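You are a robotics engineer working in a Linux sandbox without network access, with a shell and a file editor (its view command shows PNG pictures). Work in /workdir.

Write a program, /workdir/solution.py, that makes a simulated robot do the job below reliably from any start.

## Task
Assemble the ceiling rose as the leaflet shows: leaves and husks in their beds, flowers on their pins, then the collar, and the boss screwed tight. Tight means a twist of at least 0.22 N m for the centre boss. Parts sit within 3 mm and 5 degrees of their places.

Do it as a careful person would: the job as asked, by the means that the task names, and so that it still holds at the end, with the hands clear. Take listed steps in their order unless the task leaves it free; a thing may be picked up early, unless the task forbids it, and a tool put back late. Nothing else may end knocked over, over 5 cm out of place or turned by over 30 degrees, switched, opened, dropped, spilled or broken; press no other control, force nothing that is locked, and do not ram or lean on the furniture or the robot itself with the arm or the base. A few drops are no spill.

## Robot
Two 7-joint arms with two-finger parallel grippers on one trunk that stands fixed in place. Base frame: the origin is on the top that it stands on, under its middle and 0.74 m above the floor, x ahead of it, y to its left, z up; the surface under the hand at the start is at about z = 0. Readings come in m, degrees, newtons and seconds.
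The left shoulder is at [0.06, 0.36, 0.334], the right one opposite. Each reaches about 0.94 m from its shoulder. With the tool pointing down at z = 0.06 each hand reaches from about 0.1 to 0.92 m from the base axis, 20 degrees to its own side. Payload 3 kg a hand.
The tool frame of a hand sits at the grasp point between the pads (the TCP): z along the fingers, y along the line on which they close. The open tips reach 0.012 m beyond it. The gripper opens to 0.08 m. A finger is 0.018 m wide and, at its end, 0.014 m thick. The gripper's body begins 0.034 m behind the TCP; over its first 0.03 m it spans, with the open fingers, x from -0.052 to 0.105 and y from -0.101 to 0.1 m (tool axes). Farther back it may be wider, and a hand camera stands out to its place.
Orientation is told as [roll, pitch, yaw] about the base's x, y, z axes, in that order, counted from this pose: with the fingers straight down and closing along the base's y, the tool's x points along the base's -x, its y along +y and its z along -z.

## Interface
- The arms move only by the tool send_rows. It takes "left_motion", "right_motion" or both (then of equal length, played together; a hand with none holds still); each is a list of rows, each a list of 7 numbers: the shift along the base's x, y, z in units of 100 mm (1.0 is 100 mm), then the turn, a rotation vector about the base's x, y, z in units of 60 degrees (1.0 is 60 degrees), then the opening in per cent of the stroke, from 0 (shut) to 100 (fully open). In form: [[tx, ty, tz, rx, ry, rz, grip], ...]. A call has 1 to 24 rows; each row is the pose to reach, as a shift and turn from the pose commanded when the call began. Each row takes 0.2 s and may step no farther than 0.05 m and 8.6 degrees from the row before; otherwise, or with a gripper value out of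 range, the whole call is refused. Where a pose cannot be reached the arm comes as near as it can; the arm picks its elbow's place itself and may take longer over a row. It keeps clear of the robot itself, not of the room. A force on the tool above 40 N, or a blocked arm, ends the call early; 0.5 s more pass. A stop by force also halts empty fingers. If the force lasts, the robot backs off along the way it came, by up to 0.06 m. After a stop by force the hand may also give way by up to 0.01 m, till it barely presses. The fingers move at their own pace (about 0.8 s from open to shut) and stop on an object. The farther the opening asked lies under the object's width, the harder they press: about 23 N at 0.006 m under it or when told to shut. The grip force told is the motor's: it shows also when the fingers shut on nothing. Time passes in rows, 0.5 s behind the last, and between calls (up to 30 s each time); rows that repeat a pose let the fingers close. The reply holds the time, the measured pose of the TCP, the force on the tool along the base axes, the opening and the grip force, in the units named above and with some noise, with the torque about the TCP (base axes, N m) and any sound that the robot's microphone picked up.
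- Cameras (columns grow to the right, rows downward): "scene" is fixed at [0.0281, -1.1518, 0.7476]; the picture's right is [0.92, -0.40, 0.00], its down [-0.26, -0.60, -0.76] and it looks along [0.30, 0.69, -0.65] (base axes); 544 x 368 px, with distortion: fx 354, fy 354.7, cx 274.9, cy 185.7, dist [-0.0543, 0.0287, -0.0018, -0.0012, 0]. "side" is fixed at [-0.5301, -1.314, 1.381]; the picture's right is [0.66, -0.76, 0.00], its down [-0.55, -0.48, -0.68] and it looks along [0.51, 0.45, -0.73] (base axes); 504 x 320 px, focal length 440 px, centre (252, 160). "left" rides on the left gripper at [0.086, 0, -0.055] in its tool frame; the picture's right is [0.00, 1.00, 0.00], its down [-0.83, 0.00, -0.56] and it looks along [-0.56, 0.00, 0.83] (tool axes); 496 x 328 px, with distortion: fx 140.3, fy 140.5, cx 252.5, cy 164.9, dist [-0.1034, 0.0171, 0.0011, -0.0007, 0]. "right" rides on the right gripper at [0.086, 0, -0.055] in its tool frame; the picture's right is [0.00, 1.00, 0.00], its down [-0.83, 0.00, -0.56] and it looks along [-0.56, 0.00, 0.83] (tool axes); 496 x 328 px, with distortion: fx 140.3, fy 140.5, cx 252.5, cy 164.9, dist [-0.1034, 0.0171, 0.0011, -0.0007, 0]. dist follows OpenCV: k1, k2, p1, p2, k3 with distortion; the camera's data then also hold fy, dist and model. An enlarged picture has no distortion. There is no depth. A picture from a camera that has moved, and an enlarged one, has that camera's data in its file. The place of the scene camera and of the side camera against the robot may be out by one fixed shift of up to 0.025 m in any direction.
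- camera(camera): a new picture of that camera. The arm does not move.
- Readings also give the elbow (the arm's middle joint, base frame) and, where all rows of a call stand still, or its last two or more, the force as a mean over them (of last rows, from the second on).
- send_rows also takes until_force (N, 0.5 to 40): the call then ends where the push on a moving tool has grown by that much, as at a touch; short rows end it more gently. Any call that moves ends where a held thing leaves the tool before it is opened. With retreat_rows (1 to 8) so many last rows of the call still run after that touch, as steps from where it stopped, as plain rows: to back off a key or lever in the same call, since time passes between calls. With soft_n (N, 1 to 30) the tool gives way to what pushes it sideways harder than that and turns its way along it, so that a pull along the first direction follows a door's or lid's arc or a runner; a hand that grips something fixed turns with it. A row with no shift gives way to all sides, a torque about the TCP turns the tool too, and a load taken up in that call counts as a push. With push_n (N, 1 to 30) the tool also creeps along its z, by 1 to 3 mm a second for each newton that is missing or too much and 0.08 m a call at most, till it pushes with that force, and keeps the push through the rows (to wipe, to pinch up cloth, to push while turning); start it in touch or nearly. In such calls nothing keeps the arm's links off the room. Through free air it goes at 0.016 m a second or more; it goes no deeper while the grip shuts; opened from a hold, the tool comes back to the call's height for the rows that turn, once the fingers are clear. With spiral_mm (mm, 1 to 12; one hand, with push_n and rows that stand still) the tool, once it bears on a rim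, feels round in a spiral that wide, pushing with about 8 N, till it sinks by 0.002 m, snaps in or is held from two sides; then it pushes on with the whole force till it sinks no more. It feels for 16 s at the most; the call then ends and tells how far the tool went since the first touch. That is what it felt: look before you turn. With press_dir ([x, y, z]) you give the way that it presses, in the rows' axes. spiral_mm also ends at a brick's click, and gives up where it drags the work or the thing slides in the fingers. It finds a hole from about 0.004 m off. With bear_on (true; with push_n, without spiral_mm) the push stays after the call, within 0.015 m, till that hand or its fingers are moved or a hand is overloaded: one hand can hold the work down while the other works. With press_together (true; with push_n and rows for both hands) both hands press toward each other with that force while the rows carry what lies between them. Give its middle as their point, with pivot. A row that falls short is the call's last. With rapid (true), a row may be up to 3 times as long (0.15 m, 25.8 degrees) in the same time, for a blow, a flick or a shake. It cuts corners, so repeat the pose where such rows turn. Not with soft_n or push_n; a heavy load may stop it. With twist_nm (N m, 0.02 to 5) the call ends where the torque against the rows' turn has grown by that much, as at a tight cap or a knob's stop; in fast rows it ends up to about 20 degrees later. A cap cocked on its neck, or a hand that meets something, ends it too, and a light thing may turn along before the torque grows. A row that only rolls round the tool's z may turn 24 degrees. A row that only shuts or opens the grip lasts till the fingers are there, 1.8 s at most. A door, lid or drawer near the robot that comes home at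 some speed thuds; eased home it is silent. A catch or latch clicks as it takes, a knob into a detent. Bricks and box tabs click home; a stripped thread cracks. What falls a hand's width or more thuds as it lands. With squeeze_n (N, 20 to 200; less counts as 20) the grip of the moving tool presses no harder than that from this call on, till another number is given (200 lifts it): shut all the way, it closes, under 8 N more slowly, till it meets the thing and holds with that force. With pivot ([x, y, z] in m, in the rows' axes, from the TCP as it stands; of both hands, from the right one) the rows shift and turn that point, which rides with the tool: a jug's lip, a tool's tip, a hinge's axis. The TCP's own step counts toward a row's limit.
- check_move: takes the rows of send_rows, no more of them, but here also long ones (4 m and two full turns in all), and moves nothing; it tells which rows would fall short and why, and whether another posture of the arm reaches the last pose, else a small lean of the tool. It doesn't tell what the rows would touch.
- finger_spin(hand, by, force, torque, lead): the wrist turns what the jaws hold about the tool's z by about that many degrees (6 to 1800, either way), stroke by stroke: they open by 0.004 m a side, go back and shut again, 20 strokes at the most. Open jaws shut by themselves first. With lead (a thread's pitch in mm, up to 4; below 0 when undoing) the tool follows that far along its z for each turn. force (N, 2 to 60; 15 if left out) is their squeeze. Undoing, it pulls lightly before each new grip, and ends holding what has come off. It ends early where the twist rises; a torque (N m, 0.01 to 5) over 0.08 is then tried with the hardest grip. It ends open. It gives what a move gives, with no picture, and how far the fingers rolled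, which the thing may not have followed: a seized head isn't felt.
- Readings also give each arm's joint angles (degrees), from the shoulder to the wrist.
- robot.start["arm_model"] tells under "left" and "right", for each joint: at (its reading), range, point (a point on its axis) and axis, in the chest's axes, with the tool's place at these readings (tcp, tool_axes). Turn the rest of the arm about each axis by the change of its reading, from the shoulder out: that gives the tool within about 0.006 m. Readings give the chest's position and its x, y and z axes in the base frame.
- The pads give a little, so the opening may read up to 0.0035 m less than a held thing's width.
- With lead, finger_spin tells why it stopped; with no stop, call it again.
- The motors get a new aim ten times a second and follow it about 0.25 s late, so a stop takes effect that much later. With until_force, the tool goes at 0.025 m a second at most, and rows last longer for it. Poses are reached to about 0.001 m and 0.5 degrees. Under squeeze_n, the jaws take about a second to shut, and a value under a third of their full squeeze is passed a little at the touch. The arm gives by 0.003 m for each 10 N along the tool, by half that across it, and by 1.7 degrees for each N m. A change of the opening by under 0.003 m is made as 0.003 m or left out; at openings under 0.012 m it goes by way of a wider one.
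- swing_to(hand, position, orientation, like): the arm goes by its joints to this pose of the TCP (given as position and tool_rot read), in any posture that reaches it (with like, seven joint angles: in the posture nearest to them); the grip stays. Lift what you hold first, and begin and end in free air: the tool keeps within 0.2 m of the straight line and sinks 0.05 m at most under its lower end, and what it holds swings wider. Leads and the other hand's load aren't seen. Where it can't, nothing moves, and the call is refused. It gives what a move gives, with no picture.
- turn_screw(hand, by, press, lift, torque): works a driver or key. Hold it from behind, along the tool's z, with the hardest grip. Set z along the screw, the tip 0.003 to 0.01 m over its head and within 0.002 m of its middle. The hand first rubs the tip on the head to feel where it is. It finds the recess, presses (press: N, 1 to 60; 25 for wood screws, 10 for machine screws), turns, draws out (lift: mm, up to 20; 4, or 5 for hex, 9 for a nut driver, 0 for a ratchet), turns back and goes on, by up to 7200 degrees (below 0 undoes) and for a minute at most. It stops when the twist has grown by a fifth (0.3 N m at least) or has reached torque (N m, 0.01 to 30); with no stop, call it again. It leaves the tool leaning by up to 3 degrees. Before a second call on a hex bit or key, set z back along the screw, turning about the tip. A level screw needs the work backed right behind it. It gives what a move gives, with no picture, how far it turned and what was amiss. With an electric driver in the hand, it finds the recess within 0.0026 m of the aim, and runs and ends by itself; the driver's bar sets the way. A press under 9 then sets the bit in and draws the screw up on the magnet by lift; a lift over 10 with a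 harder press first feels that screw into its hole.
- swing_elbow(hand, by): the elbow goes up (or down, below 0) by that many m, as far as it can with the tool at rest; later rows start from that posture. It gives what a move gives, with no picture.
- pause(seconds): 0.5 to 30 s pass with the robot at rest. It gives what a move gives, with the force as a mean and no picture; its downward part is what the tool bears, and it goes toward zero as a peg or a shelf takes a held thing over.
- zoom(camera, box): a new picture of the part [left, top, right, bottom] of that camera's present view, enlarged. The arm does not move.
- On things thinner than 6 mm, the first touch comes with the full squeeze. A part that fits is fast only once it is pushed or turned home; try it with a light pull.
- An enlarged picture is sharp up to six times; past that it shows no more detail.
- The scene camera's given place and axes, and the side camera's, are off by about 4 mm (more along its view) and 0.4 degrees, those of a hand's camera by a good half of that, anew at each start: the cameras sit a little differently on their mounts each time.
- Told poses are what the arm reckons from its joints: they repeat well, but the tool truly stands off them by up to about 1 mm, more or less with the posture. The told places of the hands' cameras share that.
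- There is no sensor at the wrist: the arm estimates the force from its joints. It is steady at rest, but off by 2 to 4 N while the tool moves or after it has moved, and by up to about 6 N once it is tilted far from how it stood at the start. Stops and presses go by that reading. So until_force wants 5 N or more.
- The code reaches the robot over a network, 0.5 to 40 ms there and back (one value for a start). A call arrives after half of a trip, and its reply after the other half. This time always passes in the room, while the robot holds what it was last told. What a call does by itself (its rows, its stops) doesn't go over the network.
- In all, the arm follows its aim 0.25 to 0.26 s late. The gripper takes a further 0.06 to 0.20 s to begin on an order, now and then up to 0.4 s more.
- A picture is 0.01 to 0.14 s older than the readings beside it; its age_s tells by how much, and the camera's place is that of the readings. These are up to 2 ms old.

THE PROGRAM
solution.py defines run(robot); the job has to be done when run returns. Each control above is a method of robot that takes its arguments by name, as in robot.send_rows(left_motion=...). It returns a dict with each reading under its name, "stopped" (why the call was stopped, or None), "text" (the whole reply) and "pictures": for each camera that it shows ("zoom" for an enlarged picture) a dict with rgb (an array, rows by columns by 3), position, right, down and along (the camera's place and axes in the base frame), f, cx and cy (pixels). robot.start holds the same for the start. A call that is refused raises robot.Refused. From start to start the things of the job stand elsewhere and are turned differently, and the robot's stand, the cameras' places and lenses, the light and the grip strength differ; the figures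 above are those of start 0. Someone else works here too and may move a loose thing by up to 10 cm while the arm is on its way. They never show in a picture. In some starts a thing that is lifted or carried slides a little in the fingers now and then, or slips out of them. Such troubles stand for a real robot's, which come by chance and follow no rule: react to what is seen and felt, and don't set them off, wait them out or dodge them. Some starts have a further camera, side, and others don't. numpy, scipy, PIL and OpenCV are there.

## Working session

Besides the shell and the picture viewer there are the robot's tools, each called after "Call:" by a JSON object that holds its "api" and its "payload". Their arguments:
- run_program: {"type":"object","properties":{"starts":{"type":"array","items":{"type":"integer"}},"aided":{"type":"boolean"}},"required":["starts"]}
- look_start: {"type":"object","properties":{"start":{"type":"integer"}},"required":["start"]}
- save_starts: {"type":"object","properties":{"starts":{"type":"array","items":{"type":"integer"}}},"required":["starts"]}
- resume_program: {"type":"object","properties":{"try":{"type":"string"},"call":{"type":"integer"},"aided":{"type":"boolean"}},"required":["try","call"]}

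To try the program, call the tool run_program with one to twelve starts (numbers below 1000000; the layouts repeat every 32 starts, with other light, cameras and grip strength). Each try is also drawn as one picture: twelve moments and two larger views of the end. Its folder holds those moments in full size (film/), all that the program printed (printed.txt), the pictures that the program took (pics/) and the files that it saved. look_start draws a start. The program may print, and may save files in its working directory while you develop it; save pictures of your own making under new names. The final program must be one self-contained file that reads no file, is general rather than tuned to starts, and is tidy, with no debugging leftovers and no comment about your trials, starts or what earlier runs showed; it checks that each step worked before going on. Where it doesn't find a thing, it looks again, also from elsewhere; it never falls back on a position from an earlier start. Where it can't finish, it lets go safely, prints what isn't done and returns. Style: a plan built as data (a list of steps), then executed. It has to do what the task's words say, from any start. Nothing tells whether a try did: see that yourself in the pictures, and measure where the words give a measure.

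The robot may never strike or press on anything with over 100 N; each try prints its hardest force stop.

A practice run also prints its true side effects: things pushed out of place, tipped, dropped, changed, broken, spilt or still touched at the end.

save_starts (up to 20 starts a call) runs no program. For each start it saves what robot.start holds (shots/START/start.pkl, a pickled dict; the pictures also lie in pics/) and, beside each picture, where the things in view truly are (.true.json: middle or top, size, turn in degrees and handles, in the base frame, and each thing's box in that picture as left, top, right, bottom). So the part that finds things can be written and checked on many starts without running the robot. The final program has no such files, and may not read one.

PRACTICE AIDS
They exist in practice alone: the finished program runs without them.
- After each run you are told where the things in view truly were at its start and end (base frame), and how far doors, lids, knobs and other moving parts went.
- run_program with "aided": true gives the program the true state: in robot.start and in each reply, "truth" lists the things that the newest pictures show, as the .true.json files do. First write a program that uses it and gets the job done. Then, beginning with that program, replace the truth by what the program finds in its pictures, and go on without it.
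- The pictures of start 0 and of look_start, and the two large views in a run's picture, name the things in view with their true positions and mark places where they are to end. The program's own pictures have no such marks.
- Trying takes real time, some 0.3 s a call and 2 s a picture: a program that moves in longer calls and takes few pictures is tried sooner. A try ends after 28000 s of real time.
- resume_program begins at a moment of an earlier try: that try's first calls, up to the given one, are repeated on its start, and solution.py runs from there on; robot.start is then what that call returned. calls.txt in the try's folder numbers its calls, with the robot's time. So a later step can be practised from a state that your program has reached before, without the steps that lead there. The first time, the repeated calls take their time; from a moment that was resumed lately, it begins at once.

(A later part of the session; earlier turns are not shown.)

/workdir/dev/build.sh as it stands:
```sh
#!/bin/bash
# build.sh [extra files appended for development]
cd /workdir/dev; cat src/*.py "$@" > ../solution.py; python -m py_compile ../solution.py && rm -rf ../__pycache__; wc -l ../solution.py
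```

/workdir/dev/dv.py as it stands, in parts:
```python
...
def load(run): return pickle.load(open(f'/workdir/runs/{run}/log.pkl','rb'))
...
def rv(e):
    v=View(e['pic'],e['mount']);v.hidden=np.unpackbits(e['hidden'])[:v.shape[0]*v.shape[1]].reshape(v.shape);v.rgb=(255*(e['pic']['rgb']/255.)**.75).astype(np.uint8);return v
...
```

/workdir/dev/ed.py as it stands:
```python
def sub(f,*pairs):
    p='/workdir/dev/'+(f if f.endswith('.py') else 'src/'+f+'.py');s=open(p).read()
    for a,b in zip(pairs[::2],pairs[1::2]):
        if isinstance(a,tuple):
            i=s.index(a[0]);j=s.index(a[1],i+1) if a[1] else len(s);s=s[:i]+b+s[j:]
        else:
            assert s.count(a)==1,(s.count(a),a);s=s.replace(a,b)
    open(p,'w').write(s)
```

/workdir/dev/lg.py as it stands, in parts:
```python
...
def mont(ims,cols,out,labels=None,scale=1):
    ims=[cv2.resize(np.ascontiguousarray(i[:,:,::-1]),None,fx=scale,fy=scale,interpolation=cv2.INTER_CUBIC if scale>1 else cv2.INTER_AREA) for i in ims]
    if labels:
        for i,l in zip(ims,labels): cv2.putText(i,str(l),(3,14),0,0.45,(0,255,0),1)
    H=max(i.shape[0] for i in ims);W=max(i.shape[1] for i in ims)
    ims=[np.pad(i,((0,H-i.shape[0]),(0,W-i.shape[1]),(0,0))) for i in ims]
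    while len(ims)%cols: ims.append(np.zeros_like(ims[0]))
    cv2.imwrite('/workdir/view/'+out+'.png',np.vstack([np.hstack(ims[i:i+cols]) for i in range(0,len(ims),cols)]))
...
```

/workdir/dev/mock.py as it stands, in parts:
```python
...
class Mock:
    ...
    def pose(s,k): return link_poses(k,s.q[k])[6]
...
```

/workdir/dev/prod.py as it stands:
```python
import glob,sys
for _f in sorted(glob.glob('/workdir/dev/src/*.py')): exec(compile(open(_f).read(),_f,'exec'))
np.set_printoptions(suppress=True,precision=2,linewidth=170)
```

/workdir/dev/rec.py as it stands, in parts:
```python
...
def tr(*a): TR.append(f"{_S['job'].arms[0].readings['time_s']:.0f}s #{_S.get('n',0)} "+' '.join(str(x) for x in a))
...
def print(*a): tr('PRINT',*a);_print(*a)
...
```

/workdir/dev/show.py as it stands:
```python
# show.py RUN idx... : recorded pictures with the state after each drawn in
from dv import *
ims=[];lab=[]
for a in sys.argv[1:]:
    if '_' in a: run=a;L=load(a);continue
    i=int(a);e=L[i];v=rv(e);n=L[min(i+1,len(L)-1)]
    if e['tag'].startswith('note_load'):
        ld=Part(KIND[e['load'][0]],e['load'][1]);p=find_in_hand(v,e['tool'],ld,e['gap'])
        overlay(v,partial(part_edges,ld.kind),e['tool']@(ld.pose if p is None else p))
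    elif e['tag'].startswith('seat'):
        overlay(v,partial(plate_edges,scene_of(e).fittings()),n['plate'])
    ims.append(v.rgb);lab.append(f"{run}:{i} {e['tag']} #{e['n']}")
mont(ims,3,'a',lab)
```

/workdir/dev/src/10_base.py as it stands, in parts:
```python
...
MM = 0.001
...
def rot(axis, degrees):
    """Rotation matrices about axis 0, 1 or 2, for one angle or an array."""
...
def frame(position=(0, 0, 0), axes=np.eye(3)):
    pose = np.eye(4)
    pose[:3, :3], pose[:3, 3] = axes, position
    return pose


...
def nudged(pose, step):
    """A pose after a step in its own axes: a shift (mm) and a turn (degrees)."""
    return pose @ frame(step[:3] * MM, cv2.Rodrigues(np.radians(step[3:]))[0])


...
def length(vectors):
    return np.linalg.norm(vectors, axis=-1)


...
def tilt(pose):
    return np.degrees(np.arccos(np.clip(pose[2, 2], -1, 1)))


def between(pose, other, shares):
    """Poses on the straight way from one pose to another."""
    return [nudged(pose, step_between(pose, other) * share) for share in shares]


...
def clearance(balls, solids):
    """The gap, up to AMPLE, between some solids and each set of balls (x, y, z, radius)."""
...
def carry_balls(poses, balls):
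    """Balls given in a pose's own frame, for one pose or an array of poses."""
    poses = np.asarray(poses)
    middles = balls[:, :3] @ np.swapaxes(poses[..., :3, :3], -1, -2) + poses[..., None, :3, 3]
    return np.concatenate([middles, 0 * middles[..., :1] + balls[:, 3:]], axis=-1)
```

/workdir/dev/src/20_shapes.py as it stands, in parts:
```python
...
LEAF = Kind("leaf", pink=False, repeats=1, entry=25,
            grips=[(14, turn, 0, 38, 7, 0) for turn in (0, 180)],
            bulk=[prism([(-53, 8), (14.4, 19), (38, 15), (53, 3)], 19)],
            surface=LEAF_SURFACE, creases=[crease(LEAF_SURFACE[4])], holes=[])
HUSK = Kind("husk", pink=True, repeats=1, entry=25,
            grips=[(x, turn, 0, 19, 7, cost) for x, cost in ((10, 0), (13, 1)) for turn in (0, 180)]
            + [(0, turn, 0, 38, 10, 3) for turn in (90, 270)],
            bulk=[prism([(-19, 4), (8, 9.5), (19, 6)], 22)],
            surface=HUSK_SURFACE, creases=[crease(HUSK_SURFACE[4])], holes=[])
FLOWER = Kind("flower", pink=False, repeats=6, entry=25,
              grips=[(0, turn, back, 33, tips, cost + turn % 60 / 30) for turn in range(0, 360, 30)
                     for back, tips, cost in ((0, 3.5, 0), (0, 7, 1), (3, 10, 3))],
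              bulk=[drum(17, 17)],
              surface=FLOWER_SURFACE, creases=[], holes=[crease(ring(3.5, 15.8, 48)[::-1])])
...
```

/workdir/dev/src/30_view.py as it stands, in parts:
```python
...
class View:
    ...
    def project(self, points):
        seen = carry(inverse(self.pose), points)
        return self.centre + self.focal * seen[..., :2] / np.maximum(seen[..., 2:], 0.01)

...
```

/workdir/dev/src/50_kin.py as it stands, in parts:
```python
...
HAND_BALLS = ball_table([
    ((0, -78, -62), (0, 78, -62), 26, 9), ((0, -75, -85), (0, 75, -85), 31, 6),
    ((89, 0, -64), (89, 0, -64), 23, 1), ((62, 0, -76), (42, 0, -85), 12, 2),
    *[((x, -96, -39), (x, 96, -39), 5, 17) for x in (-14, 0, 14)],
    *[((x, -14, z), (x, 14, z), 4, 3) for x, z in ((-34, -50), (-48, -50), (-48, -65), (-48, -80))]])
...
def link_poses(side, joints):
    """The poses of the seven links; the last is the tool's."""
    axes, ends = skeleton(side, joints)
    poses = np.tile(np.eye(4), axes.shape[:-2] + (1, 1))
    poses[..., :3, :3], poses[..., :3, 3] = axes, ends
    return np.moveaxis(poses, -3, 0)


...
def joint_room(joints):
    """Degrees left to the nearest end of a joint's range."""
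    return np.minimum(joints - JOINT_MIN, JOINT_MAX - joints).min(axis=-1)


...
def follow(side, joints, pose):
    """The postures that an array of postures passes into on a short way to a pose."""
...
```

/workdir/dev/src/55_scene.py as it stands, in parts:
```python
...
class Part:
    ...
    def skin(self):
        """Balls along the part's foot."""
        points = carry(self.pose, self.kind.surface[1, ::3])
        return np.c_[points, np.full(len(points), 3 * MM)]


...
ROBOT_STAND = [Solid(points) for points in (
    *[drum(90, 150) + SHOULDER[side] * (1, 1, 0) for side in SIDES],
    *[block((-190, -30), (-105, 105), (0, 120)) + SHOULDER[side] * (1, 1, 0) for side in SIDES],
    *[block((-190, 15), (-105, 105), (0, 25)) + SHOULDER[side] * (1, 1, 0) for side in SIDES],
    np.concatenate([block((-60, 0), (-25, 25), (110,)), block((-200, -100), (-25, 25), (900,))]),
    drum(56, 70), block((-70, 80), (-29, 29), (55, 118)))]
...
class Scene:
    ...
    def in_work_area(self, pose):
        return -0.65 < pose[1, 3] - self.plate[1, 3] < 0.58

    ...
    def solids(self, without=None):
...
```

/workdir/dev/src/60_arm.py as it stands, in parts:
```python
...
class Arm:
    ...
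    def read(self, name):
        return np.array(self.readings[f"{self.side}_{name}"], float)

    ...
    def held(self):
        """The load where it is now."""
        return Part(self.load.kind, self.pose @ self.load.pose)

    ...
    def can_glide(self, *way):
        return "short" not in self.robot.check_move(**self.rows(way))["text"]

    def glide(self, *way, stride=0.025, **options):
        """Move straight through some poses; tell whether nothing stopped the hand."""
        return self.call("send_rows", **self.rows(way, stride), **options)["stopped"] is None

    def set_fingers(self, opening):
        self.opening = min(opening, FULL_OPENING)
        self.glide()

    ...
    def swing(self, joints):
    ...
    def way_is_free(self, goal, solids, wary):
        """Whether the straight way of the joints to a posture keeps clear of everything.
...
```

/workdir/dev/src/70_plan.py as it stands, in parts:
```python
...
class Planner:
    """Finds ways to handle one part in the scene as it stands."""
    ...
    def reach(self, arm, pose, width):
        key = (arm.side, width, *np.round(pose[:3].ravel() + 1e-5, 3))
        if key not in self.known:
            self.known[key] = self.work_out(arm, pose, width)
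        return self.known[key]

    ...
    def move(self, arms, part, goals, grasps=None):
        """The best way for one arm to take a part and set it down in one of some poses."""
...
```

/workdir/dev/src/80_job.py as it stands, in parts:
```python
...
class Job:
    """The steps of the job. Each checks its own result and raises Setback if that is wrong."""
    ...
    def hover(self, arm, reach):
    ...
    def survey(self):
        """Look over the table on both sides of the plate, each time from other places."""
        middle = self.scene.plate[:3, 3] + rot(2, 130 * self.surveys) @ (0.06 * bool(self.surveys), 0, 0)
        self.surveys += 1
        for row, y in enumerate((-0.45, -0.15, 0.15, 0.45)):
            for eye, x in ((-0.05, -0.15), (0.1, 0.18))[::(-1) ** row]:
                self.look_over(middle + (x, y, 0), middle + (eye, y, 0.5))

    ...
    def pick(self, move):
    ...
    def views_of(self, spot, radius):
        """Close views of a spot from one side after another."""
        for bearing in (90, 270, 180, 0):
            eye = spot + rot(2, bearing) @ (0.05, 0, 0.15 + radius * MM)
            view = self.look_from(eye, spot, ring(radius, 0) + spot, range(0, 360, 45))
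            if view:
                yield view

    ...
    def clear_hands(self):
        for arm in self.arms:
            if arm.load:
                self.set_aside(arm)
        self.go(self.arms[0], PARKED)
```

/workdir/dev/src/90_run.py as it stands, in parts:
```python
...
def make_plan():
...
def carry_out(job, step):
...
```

```bash
cd /workdir/dev; export OMP_NUM_THREADS=1; rm ../runs/017_*/scene.pkl; python - <<'E'
from ed import sub
sub('50_kin','''JOINT_MIN = np.array([-164, -99, -164, 38, -164, -33, -209])
JOINT_MAX = np.array([164, 99, 164, 174, 164, 140, 119])''','''# The joints' ranges, without the postures in which the wrist is bent over backward.
JOINT_MIN = np.array([-164, -99, -164, 38, -125, -5, -209])
JOINT_MAX = np.array([164, 99, 164, 174, 125, 140, 119])''')
sub('60_arm','PARKED = np.array([10, -55, 0, 125, 0, 110, -45])','PARKED = np.array([10, -55, 0, 100, 0, 110, -45])',
'''    def room(self''','''    def lead(self, joints):
        """Take the tool along the way that a swing to a posture would."""
        start = self.read("joint angles")
        poses = link_poses(self.side, np.linspace(start, joints, int(abs(joints - start).max() / 4) + 2))[6]
        return all(self.can_glide(*way) and self.glide(*way) for way in np.array_split(poses[1:], len(poses) // 8 + 1))

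    def room(self''',
'''            for wary, index in product((True, False), range(len(stops))):
                if self.way_is_free(stops[index], solids, wary) and self.swing(stops[index]):''','''            for move, wary, index in product((self.swing, self.lead), (True, False), range(len(stops))):
                if self.way_is_free(stops[index], solids, wary) and move(stops[index]):''')
E
cat > exp10.py <<'E'
def _run(robot):
    job=Job(robot);plan=make_plan();rng=np.random.default_rng(int(robot.start['left_position'][0]*1e4))
    for st in plan[:7]+[plan[i] for i in (7,8,13,19)]: carry_out(job,st)
    sc=job.scene;seen={}
    for part in list(sc.loose):
        n=seen[part.kind]=seen.get(part.kind,0)+1
        if n>4: continue
        try:
            pl=Planner(sc,part,[]);onp=n==1 and part.kind in (LEAF,HUSK,FLOWER)
            goals=[frame(sc.plate[:3,3]+rot(2,b)@(.08,0,.06),rot(2,t)) for b in [rng.uniform(0,360)] for t in rng.uniform(0,360,4)] if onp else [part.pose]
            m=pl.move(job.arms,part,goals)
            if not m or m.cost>9 or (not onp and (part.pose[1,3]<sc.plate[1,3]-.5 or part.pose[0,3]<.1)): seen[part.kind]-=1;continue
            job.pick(m);arm=m.arm
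            if onp: job.hover(arm,pl.reach(arm,m.goal@m.grasp.pose,m.grasp.width))
            P=arm.pose;so=sc.solids()
            for _ in range(30):
                T=nudged(P,np.r_[0,0,0,rng.uniform(-35,35),rng.choice([-1,1])*rng.uniform(30,80 if part.kind is LEAF else 65),0])
                q=np.array([arm.read('joint angles')]);ok=True
                for t in between(P,T,np.linspace(.1,1,10)):
                    q,r=follow(arm.side,q,t);ok&=r[0] and joint_room(q[0])>3 and np.min(arm.room(q,so))>.02 and clearance(carry_balls(t,np.r_[HAND_BALLS,arm.load.skin()]),so+ROBOT_STAND)>.015
                if ok and arm.can_glide(T): arm.glide(T);break
            tr('drop',part.kind.name,arm.held().pose[:3,3]/MM,round(tilt(arm.held().pose)))
            arm.load=None;arm.set_fingers(.08);arm.glide(P)
        except (Setback,Lost) as e: print(e)
    pat=[];idf=identify
    def idw(v,b,p):
        r=idf(v,b,p)
        if not r and sc.in_work_area(frame((*b.mean(0),0))) and all(length(b.mean(0)-o)>.04 for o in pat): pat.append(b.mean(0))
        return r
    globals()['identify']=idw;sc.loose=[];job.survey();globals()['identify']=idf
    tr('patches',np.array(pat)/MM)
    for p in pat[:14]: list(islice(job.views_of(np.r_[p,0],85),2))
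    list(job.views_of(sc.plate[:3,3],166))
    for b in range(0,360,60): list(islice(job.views_of(sc.plate[:3,3]+rot(2,b)@(.09,0,.02),85),1))
    job.clear_hands()
E
./build.sh rec.py exp10.py; (python plantest.py $(seq 0 2 31) > /tmp/a.txt & python plantest.py $(seq 1 2 31) > /tmp/b.txt; wait); cat /tmp/a.txt /tmp/b.txt | cut -c1-200
```

```text
1706 ../solution.py
0 [5, 5, 5, 0, 0] [188.  40.] l[ 497 -111]r30:16(3s) h[ 365 -605]r30:14(1s) Rh[ 677 -727]r-20[ 0. -0.  0. 10.  0. 28.]:9(1s) 12s
2 [5, 5, 5, 0, 0] [191.  40.] Rl[166 465]l52:10(0s) 7s
4 [5, 5, 5, 0, 0] [177.  40.] Rl[  76 -166]l-20:9(1s) Rh[ 172 -755]r0:10(2s) 14s
6 [5, 5, 5, 0, 0] [237.  40.] Rl[184 250]r-10:4(0s) f[ 178 -343]l-30:14(1s) 5s
8 [5, 5, 5, 0, 0] [167.  40.] Rl[183 455]l52[  0.   0.   0.  24.   0. -18.]:14(2s) Rh[140  17]r-20:6(1s) 8s
10 [5, 5, 5, 0, 0] [201.  40.] l[ 153 -170]r30:15(1s) Rh[ 600 -775]r0:15(13s) h[ 400 -169]r30:15(12s) f[ 343 -816]r42:14(5s) 37s
12 [5, 5, 5, 0, 0] [181.  40.] Rl[234 606]l10:5(1s) Rh[56 60]l52[ 1.  6.  1. 12.  0. -9.]:15(4s) 12s
14 [5, 5, 5, 0, 0] [190.  40.] h[ 444 -794]r30:16(13s) 24s
16 [5, 5, 5, 0, 0] [200.  40.] Rh[ 655 -478]r0[  0. -24.   0.   0.   0.   0.]:9(1s) 9s
18 [5, 5, 5, 0, 0] [224.  40.] l[229 156]r30:15(1s) Rl[124  74]l30[  0.   0.   0.  15.   0. -26.]:8(2s) h[ 144 -652]r10:14(1s) Rh[ 488 -290]l0:7(1s) h[ 339 -681]r30:17(1s) Rh[ 517 -405]r-20[  0.   0. 
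20 [5, 5, 5, 0, 0] [180.  40.]  3s
22 [5, 5, 5, 0, 0] [173.  40.] h[ 203 -398]r42:13(0s) 3s
24 [5, 5, 5, 0, 0] [188.  40.] Rh[  64 -177]l42:9(2s) Rf[ 171 -361]l-30:17(2s) 8s
26 [5, 5, 5, 0, 0] [167.  40.] Rl[228 357]r-30[  0.  -0.   0. -15.  -0. -26.]:11(1s) Rh[ 141 -473]r52:12(1s) 6s
28 [5, 5, 5, 0, 0] [191.  40.] f[ 101 -241]l-30:13(1s) 4s
30 [5, 5, 5, 0, 0] [169.  40.] Rl[211 303]r-20:6(0s) h[ 210 -322]r42:14(0s) 6s
1 [5, 5, 5, 0, 0] [189.  40.] l[421  16]r30:12(1s) h[ 559 -616]r42:12(0s) h[ 470 -914]r42:15(12s) 21s
3 [5, 5, 5, 0, 0] [191.  40.] Rl[246 364]l42:8(1s) h[ 195 -238]r42:13(1s) 5s
5 [5, 5, 5, 0, 0] [230.  40.] Rl[255 490]l20:6(1s) Rl[ 98 533]l52:15(0s) 7s
7 [5, 5, 5, 0, 0] [190.  40.] Rh[ 674 -616]r52:13(2s) h[400 -95]l30:13(2s) 13s
9 [5, 5, 5, 0, 0] [179.  40.] Rl[259 534]l20:7(1s) 5s
11 [5, 5, 5, 0, 0] [198.  40.] l[366  42]r30:14(0s) h[ 521 -796]r42:12(1s) h[ 337 -944]r42:12(1s) 12s
13 [5, 5, 5, 0, 0] [167.  40.]  4s
15 [5, 5, 5, 0, 0] [227.  40.]  4s
17 [5, 5, 5, 0, 0] [167.  40.]  4s
19 [5, 5, 5, 0, 0] [188.  40.] Rh[ 641 -357]r0:6(1s) 4s
21 [5, 5, 5, 0, 0] [208.  40.] Rl[269 486]l20:5(1s) Rf[ 163 -414]r60:17(2s) 8s
23 [5, 5, 5, 0, 0] [167.  40.] Rf[ 136 -458]r52:17(1s) 6s
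25 [5, 5, 5, 0, 0] [195.  40.] Rl[241 382]r42:8(1s) Rh[ 99 -36]r42[  0. -18.   0.   0.   0.   0.]:15(4s) 10s
27 [5, 5, 5, 0, 0] [167.  40.] NO leaf[array([559, 258])] 4s
29 [5, 5, 5, 0, 0] [233.  40.] Rl[555  76]r10[  6. -10.   1.  -5.   0.  30.]:13(2s) h[ 445 -418]r10:12(1s) Rh[ 492 -285]l20:15(13s) h[400 -18]l30:15(12s) f[ 433 -720]r42:14(8s) f[ 101 -463]r60:17(1s) 
31 [5, 5, 5, 0, 0] [188.  40.] Rl[171 501]l52:10(0s) h[640 -72]l42:13(0s) 6s
```

Call:
{"api": "run_program", "payload": {"starts": [20,13,17,22,19], "aided": true}}

```text
start 20: the program ran to its end; ended at 732 s after 512 calls; force stops 0; side effects: none; picture: runs/018_start20/film.png
truly, at the start (base frame, m): rose backplate middle [0.342, 0.185, 0.041], turned -91.0 degrees; long plaster leaf middle [0.387, 0.638, 0.01], turned -155.0 degrees; small plaster husk middle [0.573, -0.228, 0.011], turned 39.0 degrees; plaster flower middle [0.406, -0.027, 0.008], turned -64.0 degrees; long plaster leaf middle [0.342, 0.521, 0.01], turned 79.0 degrees; small plaster husk middle [0.334, -0.043, 0.011], turned -16.0 degrees; plaster flower middle [0.461, -0.322, 0.008], turned 123.0 degrees; long plaster leaf middle [0.217, 0.567, 0.01], turned -138.0 degrees; small plaster husk middle [0.28, -0.021, 0.011], turned 58.0 degrees; plaster flower middle [0.082, 0.109, 0.008], turned -58.0 degrees; long plaster leaf middle [0.553, 0.545, 0.01], turned -146.0 degrees; small plaster husk middle [0.131, -0.064, 0.011], turned -176.0 degrees; plaster flower middle [0.36, -0.343, 0.008], turned -60.0 degrees; long plaster leaf middle [0.453, 0.461, 0.01], turned -77.0 degrees; small plaster husk middle [0.472, -0.09, 0.011], turned 109.0 degrees; plaster flower middle [0.575, -0.129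, 0.008], turned -115.0 degrees
truly, at the end (base frame, m): rose backplate middle [0.342, 0.185, 0.041], turned -91.0 degrees; long plaster leaf middle [0.314, 0.628, 0.01], turned -159.0 degrees; small plaster husk middle [0.342, 0.135, 0.033], turned 92.0 degrees; plaster flower middle [0.407, 0.29, 0.03], turned 149.0 degrees; long plaster leaf middle [0.332, 0.48, 0.01], turned 76.0 degrees; small plaster husk middle [0.334, -0.043, 0.011], turned -16.0 degrees; plaster flower middle [0.212, 0.333, 0.008], turned -20.0 degrees; long plaster leaf middle [0.162, 0.564, 0.01], turned -150.0 degrees; small plaster husk middle [0.383, 0.252, 0.033], turned 58.0 degrees; plaster flower middle [0.082, 0.109, 0.008], turned -58.0 degrees; long plaster leaf middle [0.266, 0.179, 0.036], turned -27.0 degrees; small plaster husk middle [0.094, -0.077, 0.011], turned 161.0 degrees; plaster flower middle [0.36, -0.343, 0.008], turned -60.0 degrees; long plaster leaf middle [0.415, 0.225, 0.032], turned 29.0 degrees; small plaster husk middle [0.498, -0.075, 0.008], turned 64.0 degrees; plaster flower middle [0.575, -0.129, 0.008], turned -122.0 degrees

start 13: the program ran to its end; ended at 744 s after 529 calls; force stops 0; side effects: rose flower2 broken; picture: runs/018_start13/film.png
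truly, at the start (base frame, m): rose backplate middle [0.355, 0.085, 0.041], turned -90.0 degrees; long plaster leaf middle [0.341, 0.29, 0.01], turned 14.0 degrees; small plaster husk middle [0.411, -0.127, 0.011], turned -163.0 degrees; plaster flower middle [0.487, -0.215, 0.008], turned -150.0 degrees; long plaster leaf middle [0.336, 0.377, 0.01], turned 169.0 degrees; small plaster husk middle [0.252, -0.171, 0.011], turned 164.0 degrees; plaster flower middle [0.471, -0.129, 0.008], turned -70.0 degrees; long plaster leaf middle [0.545, 0.535, 0.01], turned 174.0 degrees; small plaster husk middle [0.169, -0.192, 0.011], turned -127.0 degrees; plaster flower middle [0.263, -0.331, 0.008], turned 144.0 degrees; long plaster leaf middle [0.148, 0.23, 0.01], turned -86.0 degrees; small plaster husk middle [0.339, -0.119, 0.011], turned 117.0 degrees; plaster flower middle [0.57, -0.251, 0.008], turned 124.0 degrees; long plaster leaf middle [0.294, 0.491, 0.01], turned -99.0 degrees; small plaster husk middle [0.168, -0.263, 0.011], turned 40.0 degrees; plaster flower middle [0.159, -0.095, 0.008], turned 43.0 degrees
truly, at the end (base frame, m): rose backplate middle [0.355, 0.085, 0.041], turned -90.0 degrees; long plaster leaf middle [0.426, 0.125, 0.032], turned 29.0 degrees; small plaster husk middle [0.411, -0.127, 0.011], turned -163.0 degrees; plaster flower middle [0.487, -0.215, 0.008], turned -150.0 degrees; long plaster leaf middle [0.355, 0.167, 0.032], turned 90.0 degrees; small plaster husk middle [0.233, -0.149, 0.011], turned 135.0 degrees; plaster flower middle [0.417, 0.191, 0.03], turned -30.0 degrees; long plaster leaf middle [0.615, 0.539, 0.01], turned -163.0 degrees; small plaster husk middle [0.16, -0.165, 0.008], turned 170.0 degrees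; plaster flower middle [5.855, -10.152, -60.74], turned -94.0 degrees; long plaster leaf middle [0.15, 0.212, 0.01], turned -87.0 degrees; small plaster husk middle [0.395, 0.153, 0.033], turned 60.0 degrees; plaster flower middle [0.461, 0.099, 0.033], turned 125.0 degrees; long plaster leaf middle [0.295, 0.532, 0.01], turned -123.0 degrees; small plaster husk middle [0.161, -0.303, 0.008], turned -24.0 degrees; plaster flower middle [0.15, -0.07, 0.008], turned 63.0 degrees

start 17: the program ran to its end; ended at 743 s after 527 calls; force stops 0; side effects: none; picture: runs/018_start17/film.png
truly, at the start (base frame, m): rose backplate middle [0.355, 0.085, 0.041], turned -90.0 degrees; long plaster leaf middle [0.285, 0.31, 0.01], turned 1.0 degrees; small plaster husk middle [0.248, -0.39, 0.011], turned 54.0 degrees; plaster flower middle [0.268, -0.118, 0.008], turned -174.0 degrees; long plaster leaf middle [0.276, 0.376, 0.01], turned 3.0 degrees; small plaster husk middle [0.485, -0.13, 0.011], turned 100.0 degrees; plaster flower middle [0.268, -0.183, 0.008], turned 133.0 degrees; long plaster leaf middle [0.264, 0.53, 0.01], turned 131.0 degrees; small plaster husk middle [0.508, -0.325, 0.011], turned 124.0 degrees; plaster flower middle [0.594, -0.402, 0.008], turned 72.0 degrees; long plaster leaf middle [0.438, 0.321, 0.01], turned -11.0 degrees; small plaster husk middle [0.342, -0.144, 0.011], turned 49.0 degrees; plaster flower middle [0.146, -0.049, 0.008], turned 74.0 degrees; long plaster leaf middle [0.43, 0.503, 0.01], turned -174.0 degrees; small plaster husk middle [0.587, -0.186, 0.011], turned 139.0 degrees; plaster flower middle [0.429, -0.13, 0.008], turned -47.0 degrees
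truly, at the end (base frame, m): rose backplate middle [0.355, 0.085, 0.041], turned -90.0 degrees; long plaster leaf middle [0.355, 0.166, 0.032], turned 90.0 degrees; small plaster husk middle [0.236, -0.407, 0.011], turned 52.0 degrees; plaster flower middle [0.345, -0.112, 0.008], turned -4.0 degrees; long plaster leaf middle [0.236, 0.369, 0.01], turned -15.0 degrees; small plaster husk middle [0.489, -0.201, 0.008], turned -103.0 degrees; plaster flower middle [0.378, -0.214, 0.008], turned 118.0 degrees; long plaster leaf middle [0.28, 0.513, 0.01], turned 128.0 degrees; small plaster husk middle [0.544, -0.275, 0.008], turned -122.0 degrees; plaster flower middle [0.265, 0.109, 0.034], turned 145.0 degrees; long plaster leaf middle [0.426, 0.127, 0.032], turned 30.0 degrees; small plaster husk middle [0.395, 0.153, 0.033], turned 60.0 degrees; plaster flower middle [0.145, -0.001, 0.008], turned -101.0 degrees; long plaster leaf middle [0.385, 0.502, 0.01], turned -155.0 degrees; small plaster husk middle [0.294, 0.073, 0.034], turned -34.0 degrees; plaster flower middle [0.416, 0.191, 0.03], turned -150.0 degrees

start 22: the program ran to its end; ended at 731 s after 524 calls; force stops 0; side effects: none; picture: runs/018_start22/film.png
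truly, at the start (base frame, m): rose backplate middle [0.349, -0.104, 0.041], turned -90.0 degrees; small plaster husk middle [0.204, -0.398, 0.011], turned 72.0 degrees; plaster flower middle [0.629, -0.39, 0.008], turned 24.0 degrees; long plaster leaf middle [0.279, 0.291, 0.01], turned -86.0 degrees; small plaster husk middle [0.249, -0.546, 0.011], turned 5.0 degrees; plaster flower middle [0.262, -0.604, 0.008], turned 119.0 degrees; long plaster leaf middle [0.349, 0.275, 0.01], turned 89.0 degrees; small plaster husk middle [0.294, -0.335, 0.011], turned -45.0 degrees; plaster flower middle [0.366, -0.402, 0.008], turned -3.0 degrees; long plaster leaf middle [0.441, 0.092, 0.01], turned -4.0 degrees; small plaster husk middle [0.329, -0.559, 0.011], turned 61.0 degrees; plaster flower middle [0.335, -0.494, 0.008], turned -168.0 degrees; long plaster leaf middle [0.277, 0.127, 0.01], turned -19.0 degrees; small plaster husk middle [0.411, -0.346, 0.011], turned -47.0 degrees; plaster flower middle [0.308, -0.414, 0.008], turned 11.0 degrees; long plaster leaf middle [0.53, 0.278, 0.01], turned 65.0 degrees
truly, at the end (base frame, m): rose backplate middle [0.349, -0.104, 0.041], turned -90.0 degrees; long plaster leaf middle [0.153, 0.21, 0.01], turned -125.0 degrees; small plaster husk middle [0.204, -0.398, 0.011], turned 72.0 degrees; plaster flower middle [0.288, -0.146, 0.032], turned 38.0 degrees; long plaster leaf middle [0.285, 0.316, 0.01], turned -109.0 degrees; small plaster husk middle [0.177, -0.525, 0.008], turned 164.0 degrees; plaster flower middle [0.262, -0.604, 0.008], turned 119.0 degrees; long plaster leaf middle [0.334, 0.347, 0.01], turned 93.0 degrees; small plaster husk middle [0.384, -0.428, 0.019], turned 134.0 degrees; plaster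 flower middle [0.472, -0.102, 0.03], turned 91.0 degrees; long plaster leaf middle [0.421, -0.145, 0.032], turned -29.0 degrees; small plaster husk middle [0.385, -0.221, 0.032], turned 43.0 degrees; plaster flower middle [0.389, -0.569, 0.008], turned -25.0 degrees; long plaster leaf middle [0.42, -0.062, 0.032], turned 31.0 degrees; small plaster husk middle [0.427, -0.103, 0.033], turned 0.0 degrees; plaster flower middle [0.302, -0.405, 0.008], turned 18.0 degrees

start 19: the program ran to its end; ended at 790 s after 543 calls; force stops 0; side effects: none; picture: runs/018_start19/film.png
truly, at the start (base frame, m): rose backplate middle [0.334, -0.021, 0.041], turned -91.0 degrees; long plaster leaf middle [0.208, 0.18, 0.01], turned 2.0 degrees; small plaster husk middle [0.323, -0.286, 0.011], turned 56.0 degrees; plaster flower middle [0.385, -0.307, 0.008], turned 94.0 degrees; long plaster leaf middle [0.369, 0.41, 0.01], turned 141.0 degrees; small plaster husk middle [0.255, -0.32, 0.011], turned 128.0 degrees; plaster flower middle [0.272, -0.497, 0.008], turned 83.0 degrees; long plaster leaf middle [0.274, 0.301, 0.01], turned -18.0 degrees; small plaster husk middle [0.299, -0.402, 0.011], turned -71.0 degrees; plaster flower middle [0.416, -0.247, 0.008], turned -68.0 degrees; long plaster leaf middle [0.398, 0.195, 0.01], turned -152.0 degrees; small plaster husk middle [0.641, -0.357, 0.011], turned 95.0 degrees; plaster flower middle [0.193, -0.242, 0.008], turned -126.0 degrees; long plaster leaf middle [0.569, 0.271, 0.01], turned 171.0 degrees; small plaster husk middle [0.509, -0.355, 0.011], turned -105.0 degrees; plaster flower middle [0.441, -0.409, 0.008], turned 13.0 degrees
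truly, at the end (base frame, m): rose backplate middle [0.334, -0.021, 0.041], turned -91.0 degrees; long plaster leaf middle [0.335, 0.06, 0.032], turned 90.0 degrees; small plaster husk middle [0.374, 0.047, 0.033], turned 59.0 degrees; plaster flower middle [0.385, -0.307, 0.008], turned 94.0 degrees; long plaster leaf middle [0.316, 0.413, 0.01], turned 137.0 degrees; small plaster husk middle [0.255, -0.32, 0.011], turned 128.0 degrees; plaster flower middle [0.147, -0.584, 0.015], turned -126.0 degrees; long plaster leaf middle [0.233, 0.314, 0.01], turned -22.0 degrees; small plaster husk middle [0.227, -0.422, 0.017], turned -45.0 degrees; plaster flower middle [0.267, -0.37, 0.008], turned -165.0 degrees; long plaster leaf middle [0.405, 0.02, 0.032], turned 30.0 degrees; small plaster husk middle [0.323, -0.066, 0.036], turned 171.0 degrees; plaster flower middle [0.132, -0.237, 0.008], turned 73.0 degrees; long plaster leaf middle [0.59, 0.26, 0.01], turned 167.0 degrees; small plaster husk middle [0.564, -0.266, 0.019], turned 58.0 degrees; plaster flower middle [0.497, -0.048, 0.016], turned 97.0 degrees
fit flower 1: there is no room to put a flower down
fit flower 1: there is no room to put a flower down
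fit flower 1: there is no room to put a flower down
fit flower 1: there is no room to put a flower down
fit flower 1: there is no room to put a flower down
fit flower 1: there is no room to put a flower down
fit flower 1: there is no room to put a flower down
fit flower 1: there is no room to put a flower down
the fingers did not get hold of a flower
```

```bash
cd /workdir/dev; export OMP_NUM_THREADS=1; grep -B12 -A1 -m1 "no room" ../runs/018_start19/trace.txt | cut -c1-200; grep -h -E "REFUSED|drop|patches" -A0 ../runs/018_start{19,22}/trace.txt | grep -v '^--' | cut -c1-150; cat > t15.py <<'E'
from dv import *
for s in (20,13,17,22,19):
    L=load(f'018_start{s}');i0=[i for i,e in enumerate(L) if 'look_over' in e['tag']][-8]
    T={}
    for e in L[i0:]:
        for t in e['truth'] or []: T[t['name'],tuple(np.round(t['centre'],2))]=t
    print(s,i0,len(L),[(t['name'].split()[-1],(np.array(t['centre'])*1000).round().astype(int).tolist(),t.get('tilt')) for t in T.values() if abs(t.get('tilt',0))>2])
print(t)
E
python t15.py; cat lg.py | head -30
```

```text
255s #182  lower False [ 0.1 -1.1 27.7] F [-2.3 -0.6  1.5]
255s #183  load p42 False [ 0.  0. -0.  0.  0.  0.] gap 29.499999999999996
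261s #187  plate p43 [-0.1  0.1 -0.   0. ]
261s #188  load p44 True [  3.4  -0.9  -0.9   0.1  -2.2 -22. ] gap 29.499999999999996
264s #191 send_rows stopped in row 8 (left hand): the force on the tool changed by as much as was asked; the comman []
266s #191  lower False [ 0.2  0.  28.4] F [0.1 0.4 1.2]
266s #192  load p45 True [-0.3  0.6 -0.4  0.1 -2.1 -3.6] gap 29.499999999999996
272s #196  plate p46 [ 0.1  0.  -0.  -0.1]
272s #197  load p47 True [ 1.3  0.5 -1.   0.4 -1.3 -5.7] gap 29.499999999999996
275s #200 send_rows stopped in row 8 (left hand): the force on the tool changed by as much as was asked; the comman []
277s #200  lower False [ 0.  -0.8 29.6] F [-1.4 -1.1  0.2]
277s #201  load p48 True [ 0.4  0.1  0.5 -0.2 -1.7  0.2] gap 29.499999999999996
280s #202 PRINT fit flower 1: there is no room to put a flower down
284s #205  plate p49 [ 0.5  0.4 -0.  -0.1]
8s #7 REFUSED swing_to it found no way there; nothing moved [ 10. -55.   0. 100.   0. 110. -45.]
14s #13 REFUSED swing_to it found no way there; nothing moved [ 10. -55.   0. 100.   0. 110. -45.]
23s #19 REFUSED swing_to it found no way there; nothing moved [ 10. -55.   0. 100.   0. 110. -45.]
27s #22 REFUSED swing_to it found no way there; nothing moved [ -13.7   10.9   68.9  139.2  -19.2   42.1 -200. ]
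54s #42 REFUSED swing_to it found no way there; nothing moved [ 10. -55.   0. 100.   0. 110. -45.]
108s #78 REFUSED swing_to it found no way there; nothing moved [ 10. -55.   0. 100.   0. 110. -45.]
123s #93 REFUSED swing_to it found no way there; nothing moved [ 10. -55.   0. 100.   0. 110. -45.]
291s #212 REFUSED swing_to it found no way there; nothing moved [ 10. -55.   0. 100.   0. 110. -45.]
322s #230 drop husk [ 322.3 -105.7  172.1] 49
344s #245 drop husk [ 532.4 -286.8  114. ] 52
367s #259 drop husk [ 514.3 -348.   116. ] 40
396s #275 drop flower [423.7  -9.2 171.8] 54
422s #290 drop husk [ 288.  -406.6  104.8] 43
447s #305 drop flower [ 275.  -505.5  112.8] 54
451s #308 REFUSED swing_to it found no way there; nothing moved [ 10. -55.   0. 100.   0. 110. -45.]
492s #332 drop flower [ 185.8 -234.4  109.8] 46
520s #350 drop leaf [291.4 -97.8 178.1] 44
546s #365 drop leaf [538.4 269.3 121.8] 44
553s #369 REFUSED swing_to it found no way there; nothing moved [-16.  -11.6   8.8 168.  -10.7  30.9 -36.9]
572s #382 drop leaf [358.1 405.4 103.3] 48
576s #385 REFUSED swing_to it found no way there; nothing moved [ 10. -55.   0. 100.   0. 110. -45.]
598s #399 drop leaf [266.1 301.9 117.5] 39
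623s #414 drop boss [ 276.4 -234.8  113.6] 53
644s #430 REFUSED swing_to it found no way there; nothing moved [ 10. -55.   0. 100.   0. 110. -45.]
661s #444 patches [[ 224.9 -421.9]
776s #533 REFUSED swing_to it found no way there; nothing moved [ 10. -55.   0. 100.   0. 110. -45.]
9s #7 REFUSED swing_to it found no way there; nothing moved [ 10. -55.   0. 100.   0. 110. -45.]
16s #13 REFUSED swing_to it found no way there; nothing moved [ 10. -55.   0. 100.   0. 110. -45.]
108s #72 REFUSED swing_to it found no way there; nothing moved [ 10. -55.   0. 100.   0. 110. -45.]
279s #192 drop collar [ 461.9 -530.2  111.1] 44
304s #209 drop flower [ 327.4 -166.8  170.7] 38
330s #225 drop husk [ 301.  -169.1  185.8] 64
334s #228 REFUSED swing_to it found no way there; nothing moved [ 10. -55.   0. 100.   0. 110. -45.]
357s #242 drop husk [ 301.9 -343.6  103.4] 34
383s #257 drop husk [ 258.2 -532.8  122.9] 58
404s #271 drop flower [ 329.4 -500.6  111.7] 50
407s #274 REFUSED swing_to it found no way there; nothing moved [ 10. -55.   0. 100.   0. 110. -45.]
431s #288 drop flower [ 118.  -196.9  112.6] 50
461s #306 drop leaf [403.6 -54.6 178.9] 42
486s #321 drop leaf [336.2 290.2 103.3] 55
510s #335 drop leaf [283.3 299.1 117.7] 42
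534s #350 drop husk [ 506.3 -415.4  115.1] 44
559s #363 drop flower [ 303.1 -406.   105.2] 1
579s #379 REFUSED swing_to it found no way there; nothing moved [ 10. -55.   0. 100.   0. 110. -45.]
595s #393 patches [[ 176.5 -521.5]
642s #435 REFUSED swing_to it found no way there; nothing moved [ 10. -55.   0. 100.   0. 110. -45.]
656s #445 REFUSED swing_to it found no way there; nothing moved [ 25.3 -44.4  64.8 149.1  28.6  90.3 -29. ]
656s #446 REFUSED swing_to it found no way there; nothing moved [ 11.2 -33.9  70.4 123.4  21.1 102.  -22.6]
659s #448 REFUSED swing_to it found no way there; nothing moved [ 25.3 -44.4  64.8 149.1  28.6  90.3 -29. ]
659s #449 REFUSED swing_to it found no way there; nothing moved [ 11.2 -33.9  70.4 123.4  21.1 102.  -22.6]
659s #450 REFUSED swing_to it found no way there; nothing moved [ 25.3 -44.4  64.8 149.1  28.6  90.3 -29. ]
659s #451 REFUSED swing_to it found no way there; nothing moved [ 11.2 -33.9  70.4 123.4  21.1 102.  -22.6]
668s #463 REFUSED swing_to it found no way there; nothing moved [ 10. -55.   0. 100.   0. 110. -45.]
672s #466 REFUSED swing_to it found no way there; nothing moved [ 29.  -38.   60.9 149.2  24.1  87.1 -24.7]
672s #467 REFUSED swing_to it found no way there; nothing moved [ 16.  -25.6  67.8 123.5  15.7  99.4 -17.1]
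675s #469 REFUSED swing_to it found no way there; nothing moved [ 29.  -38.   60.9 149.2  24.1  87.1 -24.7]
675s #470 REFUSED swing_to it found no way there; nothing moved [ 16.  -25.6  67.8 123.5  15.7  99.4 -17.1]
675s #471 REFUSED swing_to it found no way there; nothing moved [ 29.  -38.   60.9 149.2  24.1  87.1 -24.7]
675s #472 REFUSED swing_to it found no way there; nothing moved [ 16.  -25.6  67.8 123.5  15.7  99.4 -17.1]
692s #488 REFUSED swing_to it found no way there; nothing moved [ 10. -55.   0. 100.   0. 110. -45.]
20 57 85 [('husk', [498, -75, 8], 90)]
13 58 92 [('husk', [160, -165, 8], 90), ('flower', [5855, -10152, -60740], 90), ('flower', [461, 99, 33], 12), ('husk', [161, -303, 8], 90)]
17 58 87 [('husk', [489, -201, 8], 90), ('husk', [544, -275, 8], 90), ('flower', [145, -1, 8], 180), ('husk', [294, 73, 34], 90)]
22 56 91 [('flower', [288, -146, 32], 171), ('husk', [177, -525, 8], 90), ('husk', [384, -428, 19], 90), ('husk', [385, -221, 32], 90), ('leaf', [389, -15, 36], 180)]
19 65 101 [('flower', [147, -584, 15], 90), ('husk', [227, -422, 17], 92), ('husk', [323, -66, 36], 90), ('husk', [564, -266, 19], 90), ('flower', [497, -48, 16], 49)]
{'name': 'plaster flower', 'centre': [0.497, -0.048, 0.016], 'size': [0.033, 0.033, 0.015], 'yaw': 97.0, 'tilt': 49, 'foot_top_z': [-0.005, 0.038]}
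import sys;sys.path.insert(0,'/workdir/dev')
from kin import *
def load(run): return pickle.load(open(f'/workdir/runs/{run}/log.pkl','rb'))
def mont(ims,cols,out,labels=None,scale=1):
    ims=[cv2.resize(np.ascontiguousarray(i[:,:,::-1]),None,fx=scale,fy=scale,interpolation=cv2.INTER_CUBIC if scale>1 else cv2.INTER_AREA) for i in ims]
    if labels:
        for i,l in zip(ims,labels): cv2.putText(i,str(l),(3,14),0,0.45,(0,255,0),1)
    H=max(i.shape[0] for i in ims);W=max(i.shape[1] for i in ims)
    ims=[np.pad(i,((0,H-i.shape[0]),(0,W-i.shape[1]),(0,0))) for i in ims]
    while len(ims)%cols: ims.append(np.zeros_like(ims[0]))
    cv2.imwrite('/workdir/view/'+out+'.png',np.vstack([np.hstack(ims[i:i+cols]) for i in range(0,len(ims),cols)]))
def ray(pic,u,v):
    return np.array(pic['along'])+(u-pic['cx'])/pic['f']*np.array(pic['right'])+(v-pic['cy'])/pic['f']*np.array(pic['down'])
def back(pic,u,v,z):
    r=ray(pic,u,v);return pic['position']+r*(z-pic['position'][2])/r[2]
def tri(obs):
    A=np.zeros((3,3));b=np.zeros(3)
    for pic,u,v in obs:
        r=ray(pic,u,v);r=r/np.linalg.norm(r);M=np.eye(3)-np.outer(r,r);A+=M;b+=M@pic['position']
    return np.linalg.solve(A,b)
def mounted(pic,m):
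    A=np.stack([pic['right'],pic['down'],pic['along']],1);B=A@Rot.from_rotvec(m[3:]*1e-3).as_matrix()
    return dict(pic,position=pic['position']+A@m[:3]*1e-3,right=B[:,0],down=B[:,1],along=B[:,2])
```

```bash
cd /workdir/dev; export OMP_NUM_THREADS=1; grep -A22 -m1 "== flower" ../runs/018_start19/trace.txt | cut -c1-170; python show.py 018_start19 39 41 42 44 45 46; python - <<'E'
from dv import *
L=load('018_start19')
for i in (39,41,42,45): e=L[i];print(i,e['tag'],e['side'],e['tool'][:3],e['q'][e['side']],e['plate'][:3,3],e['leaflet'][:3,3])
E
```

```text
231s #165 == flower left [ 414.5 -247.5] -> [396.   84.3  21.5] pitch 0  cost 3.5
235s #168  part p39 [ 0.  -0.3 -2.8]
244s #173  lower True [-0.4  0.2  0.9] F [-0.6  0.2  1.2]
245s #174  shut 30.0 39.0
251s #178  plate p40 [ 0.  -0.5 -0.   0.1]
251s #179  load p41 True [ 1.9 -0.5 -0.7 -0.1  0.2  6.4] gap 29.499999999999996
253s #182 send_rows stopped in row 8 (left hand): the force on the tool changed by as much as was asked; the comman []
255s #182  lower False [ 0.1 -1.1 27.7] F [-2.3 -0.6  1.5]
255s #183  load p42 False [ 0.  0. -0.  0.  0.  0.] gap 29.499999999999996
261s #187  plate p43 [-0.1  0.1 -0.   0. ]
261s #188  load p44 True [  3.4  -0.9  -0.9   0.1  -2.2 -22. ] gap 29.499999999999996
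264s #191 send_rows stopped in row 8 (left hand): the force on the tool changed by as much as was asked; the comman []
266s #191  lower False [ 0.2  0.  28.4] F [0.1 0.4 1.2]
266s #192  load p45 True [-0.3  0.6 -0.4  0.1 -2.1 -3.6] gap 29.499999999999996
272s #196  plate p46 [ 0.1  0.  -0.  -0.1]
272s #197  load p47 True [ 1.3  0.5 -1.   0.4 -1.3 -5.7] gap 29.499999999999996
275s #200 send_rows stopped in row 8 (left hand): the force on the tool changed by as much as was asked; the comman []
277s #200  lower False [ 0.  -0.8 29.6] F [-1.4 -1.1  0.2]
277s #201  load p48 True [ 0.4  0.1  0.5 -0.2 -1.7  0.2] gap 29.499999999999996
280s #202 PRINT fit flower 1: there is no room to put a flower down
284s #205  plate p49 [ 0.5  0.4 -0.  -0.1]
284s #206  load p50 True [ 2.   1.2 -1.6 -0.4 -0.7  2.7] gap 29.499999999999996
286s #209 send_rows stopped in row 8 (left hand): the force on the tool changed by as much as was asked; the comman []
39 note_part<g left [[ 1.   -0.08 -0.01  0.41]
 [-0.08 -1.   -0.   -0.25]
 [-0.01  0.   -1.    0.12]] [52.1, 41.8, 9.1, 89.6, -7.6, 49.3, -120.9] [ 0.33 -0.02 -0.  ] [ 0.51 -0.   -0.  ]
41 note_load<g left [[ 0.01  1.   -0.    0.4 ]
 [ 1.   -0.01  0.    0.08]
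 [ 0.   -0.   -1.    0.14]] [31.1, 1.8, 8.3, 149.7, -0.5, 28.8, -50.5] [ 0.33 -0.02 -0.  ] [ 0.51 -0.   -0.  ]
42 note_load<g left [[-0.1   0.99  0.01  0.4 ]
 [ 0.99  0.1   0.01  0.08]
 [ 0.01  0.01 -1.    0.06]] [32.9, 15.5, 5.6, 148.4, -7.1, 16.2, -39.1] [ 0.33 -0.02 -0.  ] [ 0.51 -0.   -0.  ]
45 note_load<g left [[ 0.97  0.24  0.04  0.39]
 [ 0.24 -0.97  0.01  0.08]
 [ 0.04 -0.   -1.    0.06]] [31.3, 15.2, 6.8, 149.5, -14.5, 14.7, -114.0] [ 0.33 -0.02 -0.  ] [ 0.51 -0.   -0.  ]
```

View /workdir/view/a.png

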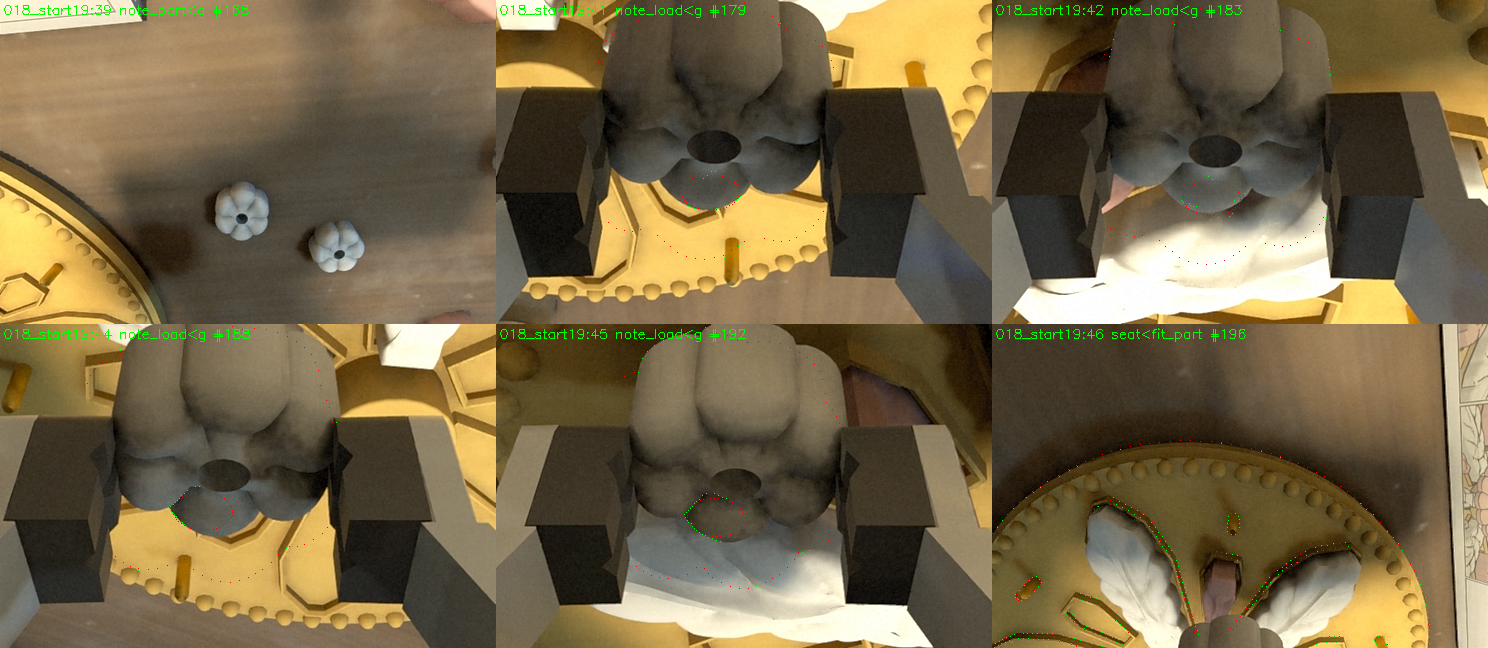

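```bash
cd /workdir/dev; export OMP_NUM_THREADS=1; cat > t16.py <<'E'
from dv import *
ims=[];lab=[];ims2=[];lab2=[]
for s in (20,13,17,22,19):
    L=load(f'018_start{s}');i0=[i for i,e in enumerate(L) if 'look_over' in e['tag']][-1]+1
    first=True
    for i in range(i0,len(L)):
        e=L[i];c=e['points'].mean(0);v=rv(e)
        if length(c[:2]-e['plate'][:2,3])>.1:
            u=v.project(c).astype(int);im=np.pad(v.rgb,((90,90),(90,90),(0,0)))[u[1]:u[1]+180,u[0]:u[0]+180]
            ims.append(im);lab.append(f'{s}:{i}')
        elif length(c[:2]-e['plate'][:2,3])<.01 and first: first=False;ims2.append(v.rgb);lab2.append(f'{s}:{i}')
mont(ims,8,'a',lab);mont(ims2,3,'b',lab2)
E
python t16.py
```

```text
(no output)
```

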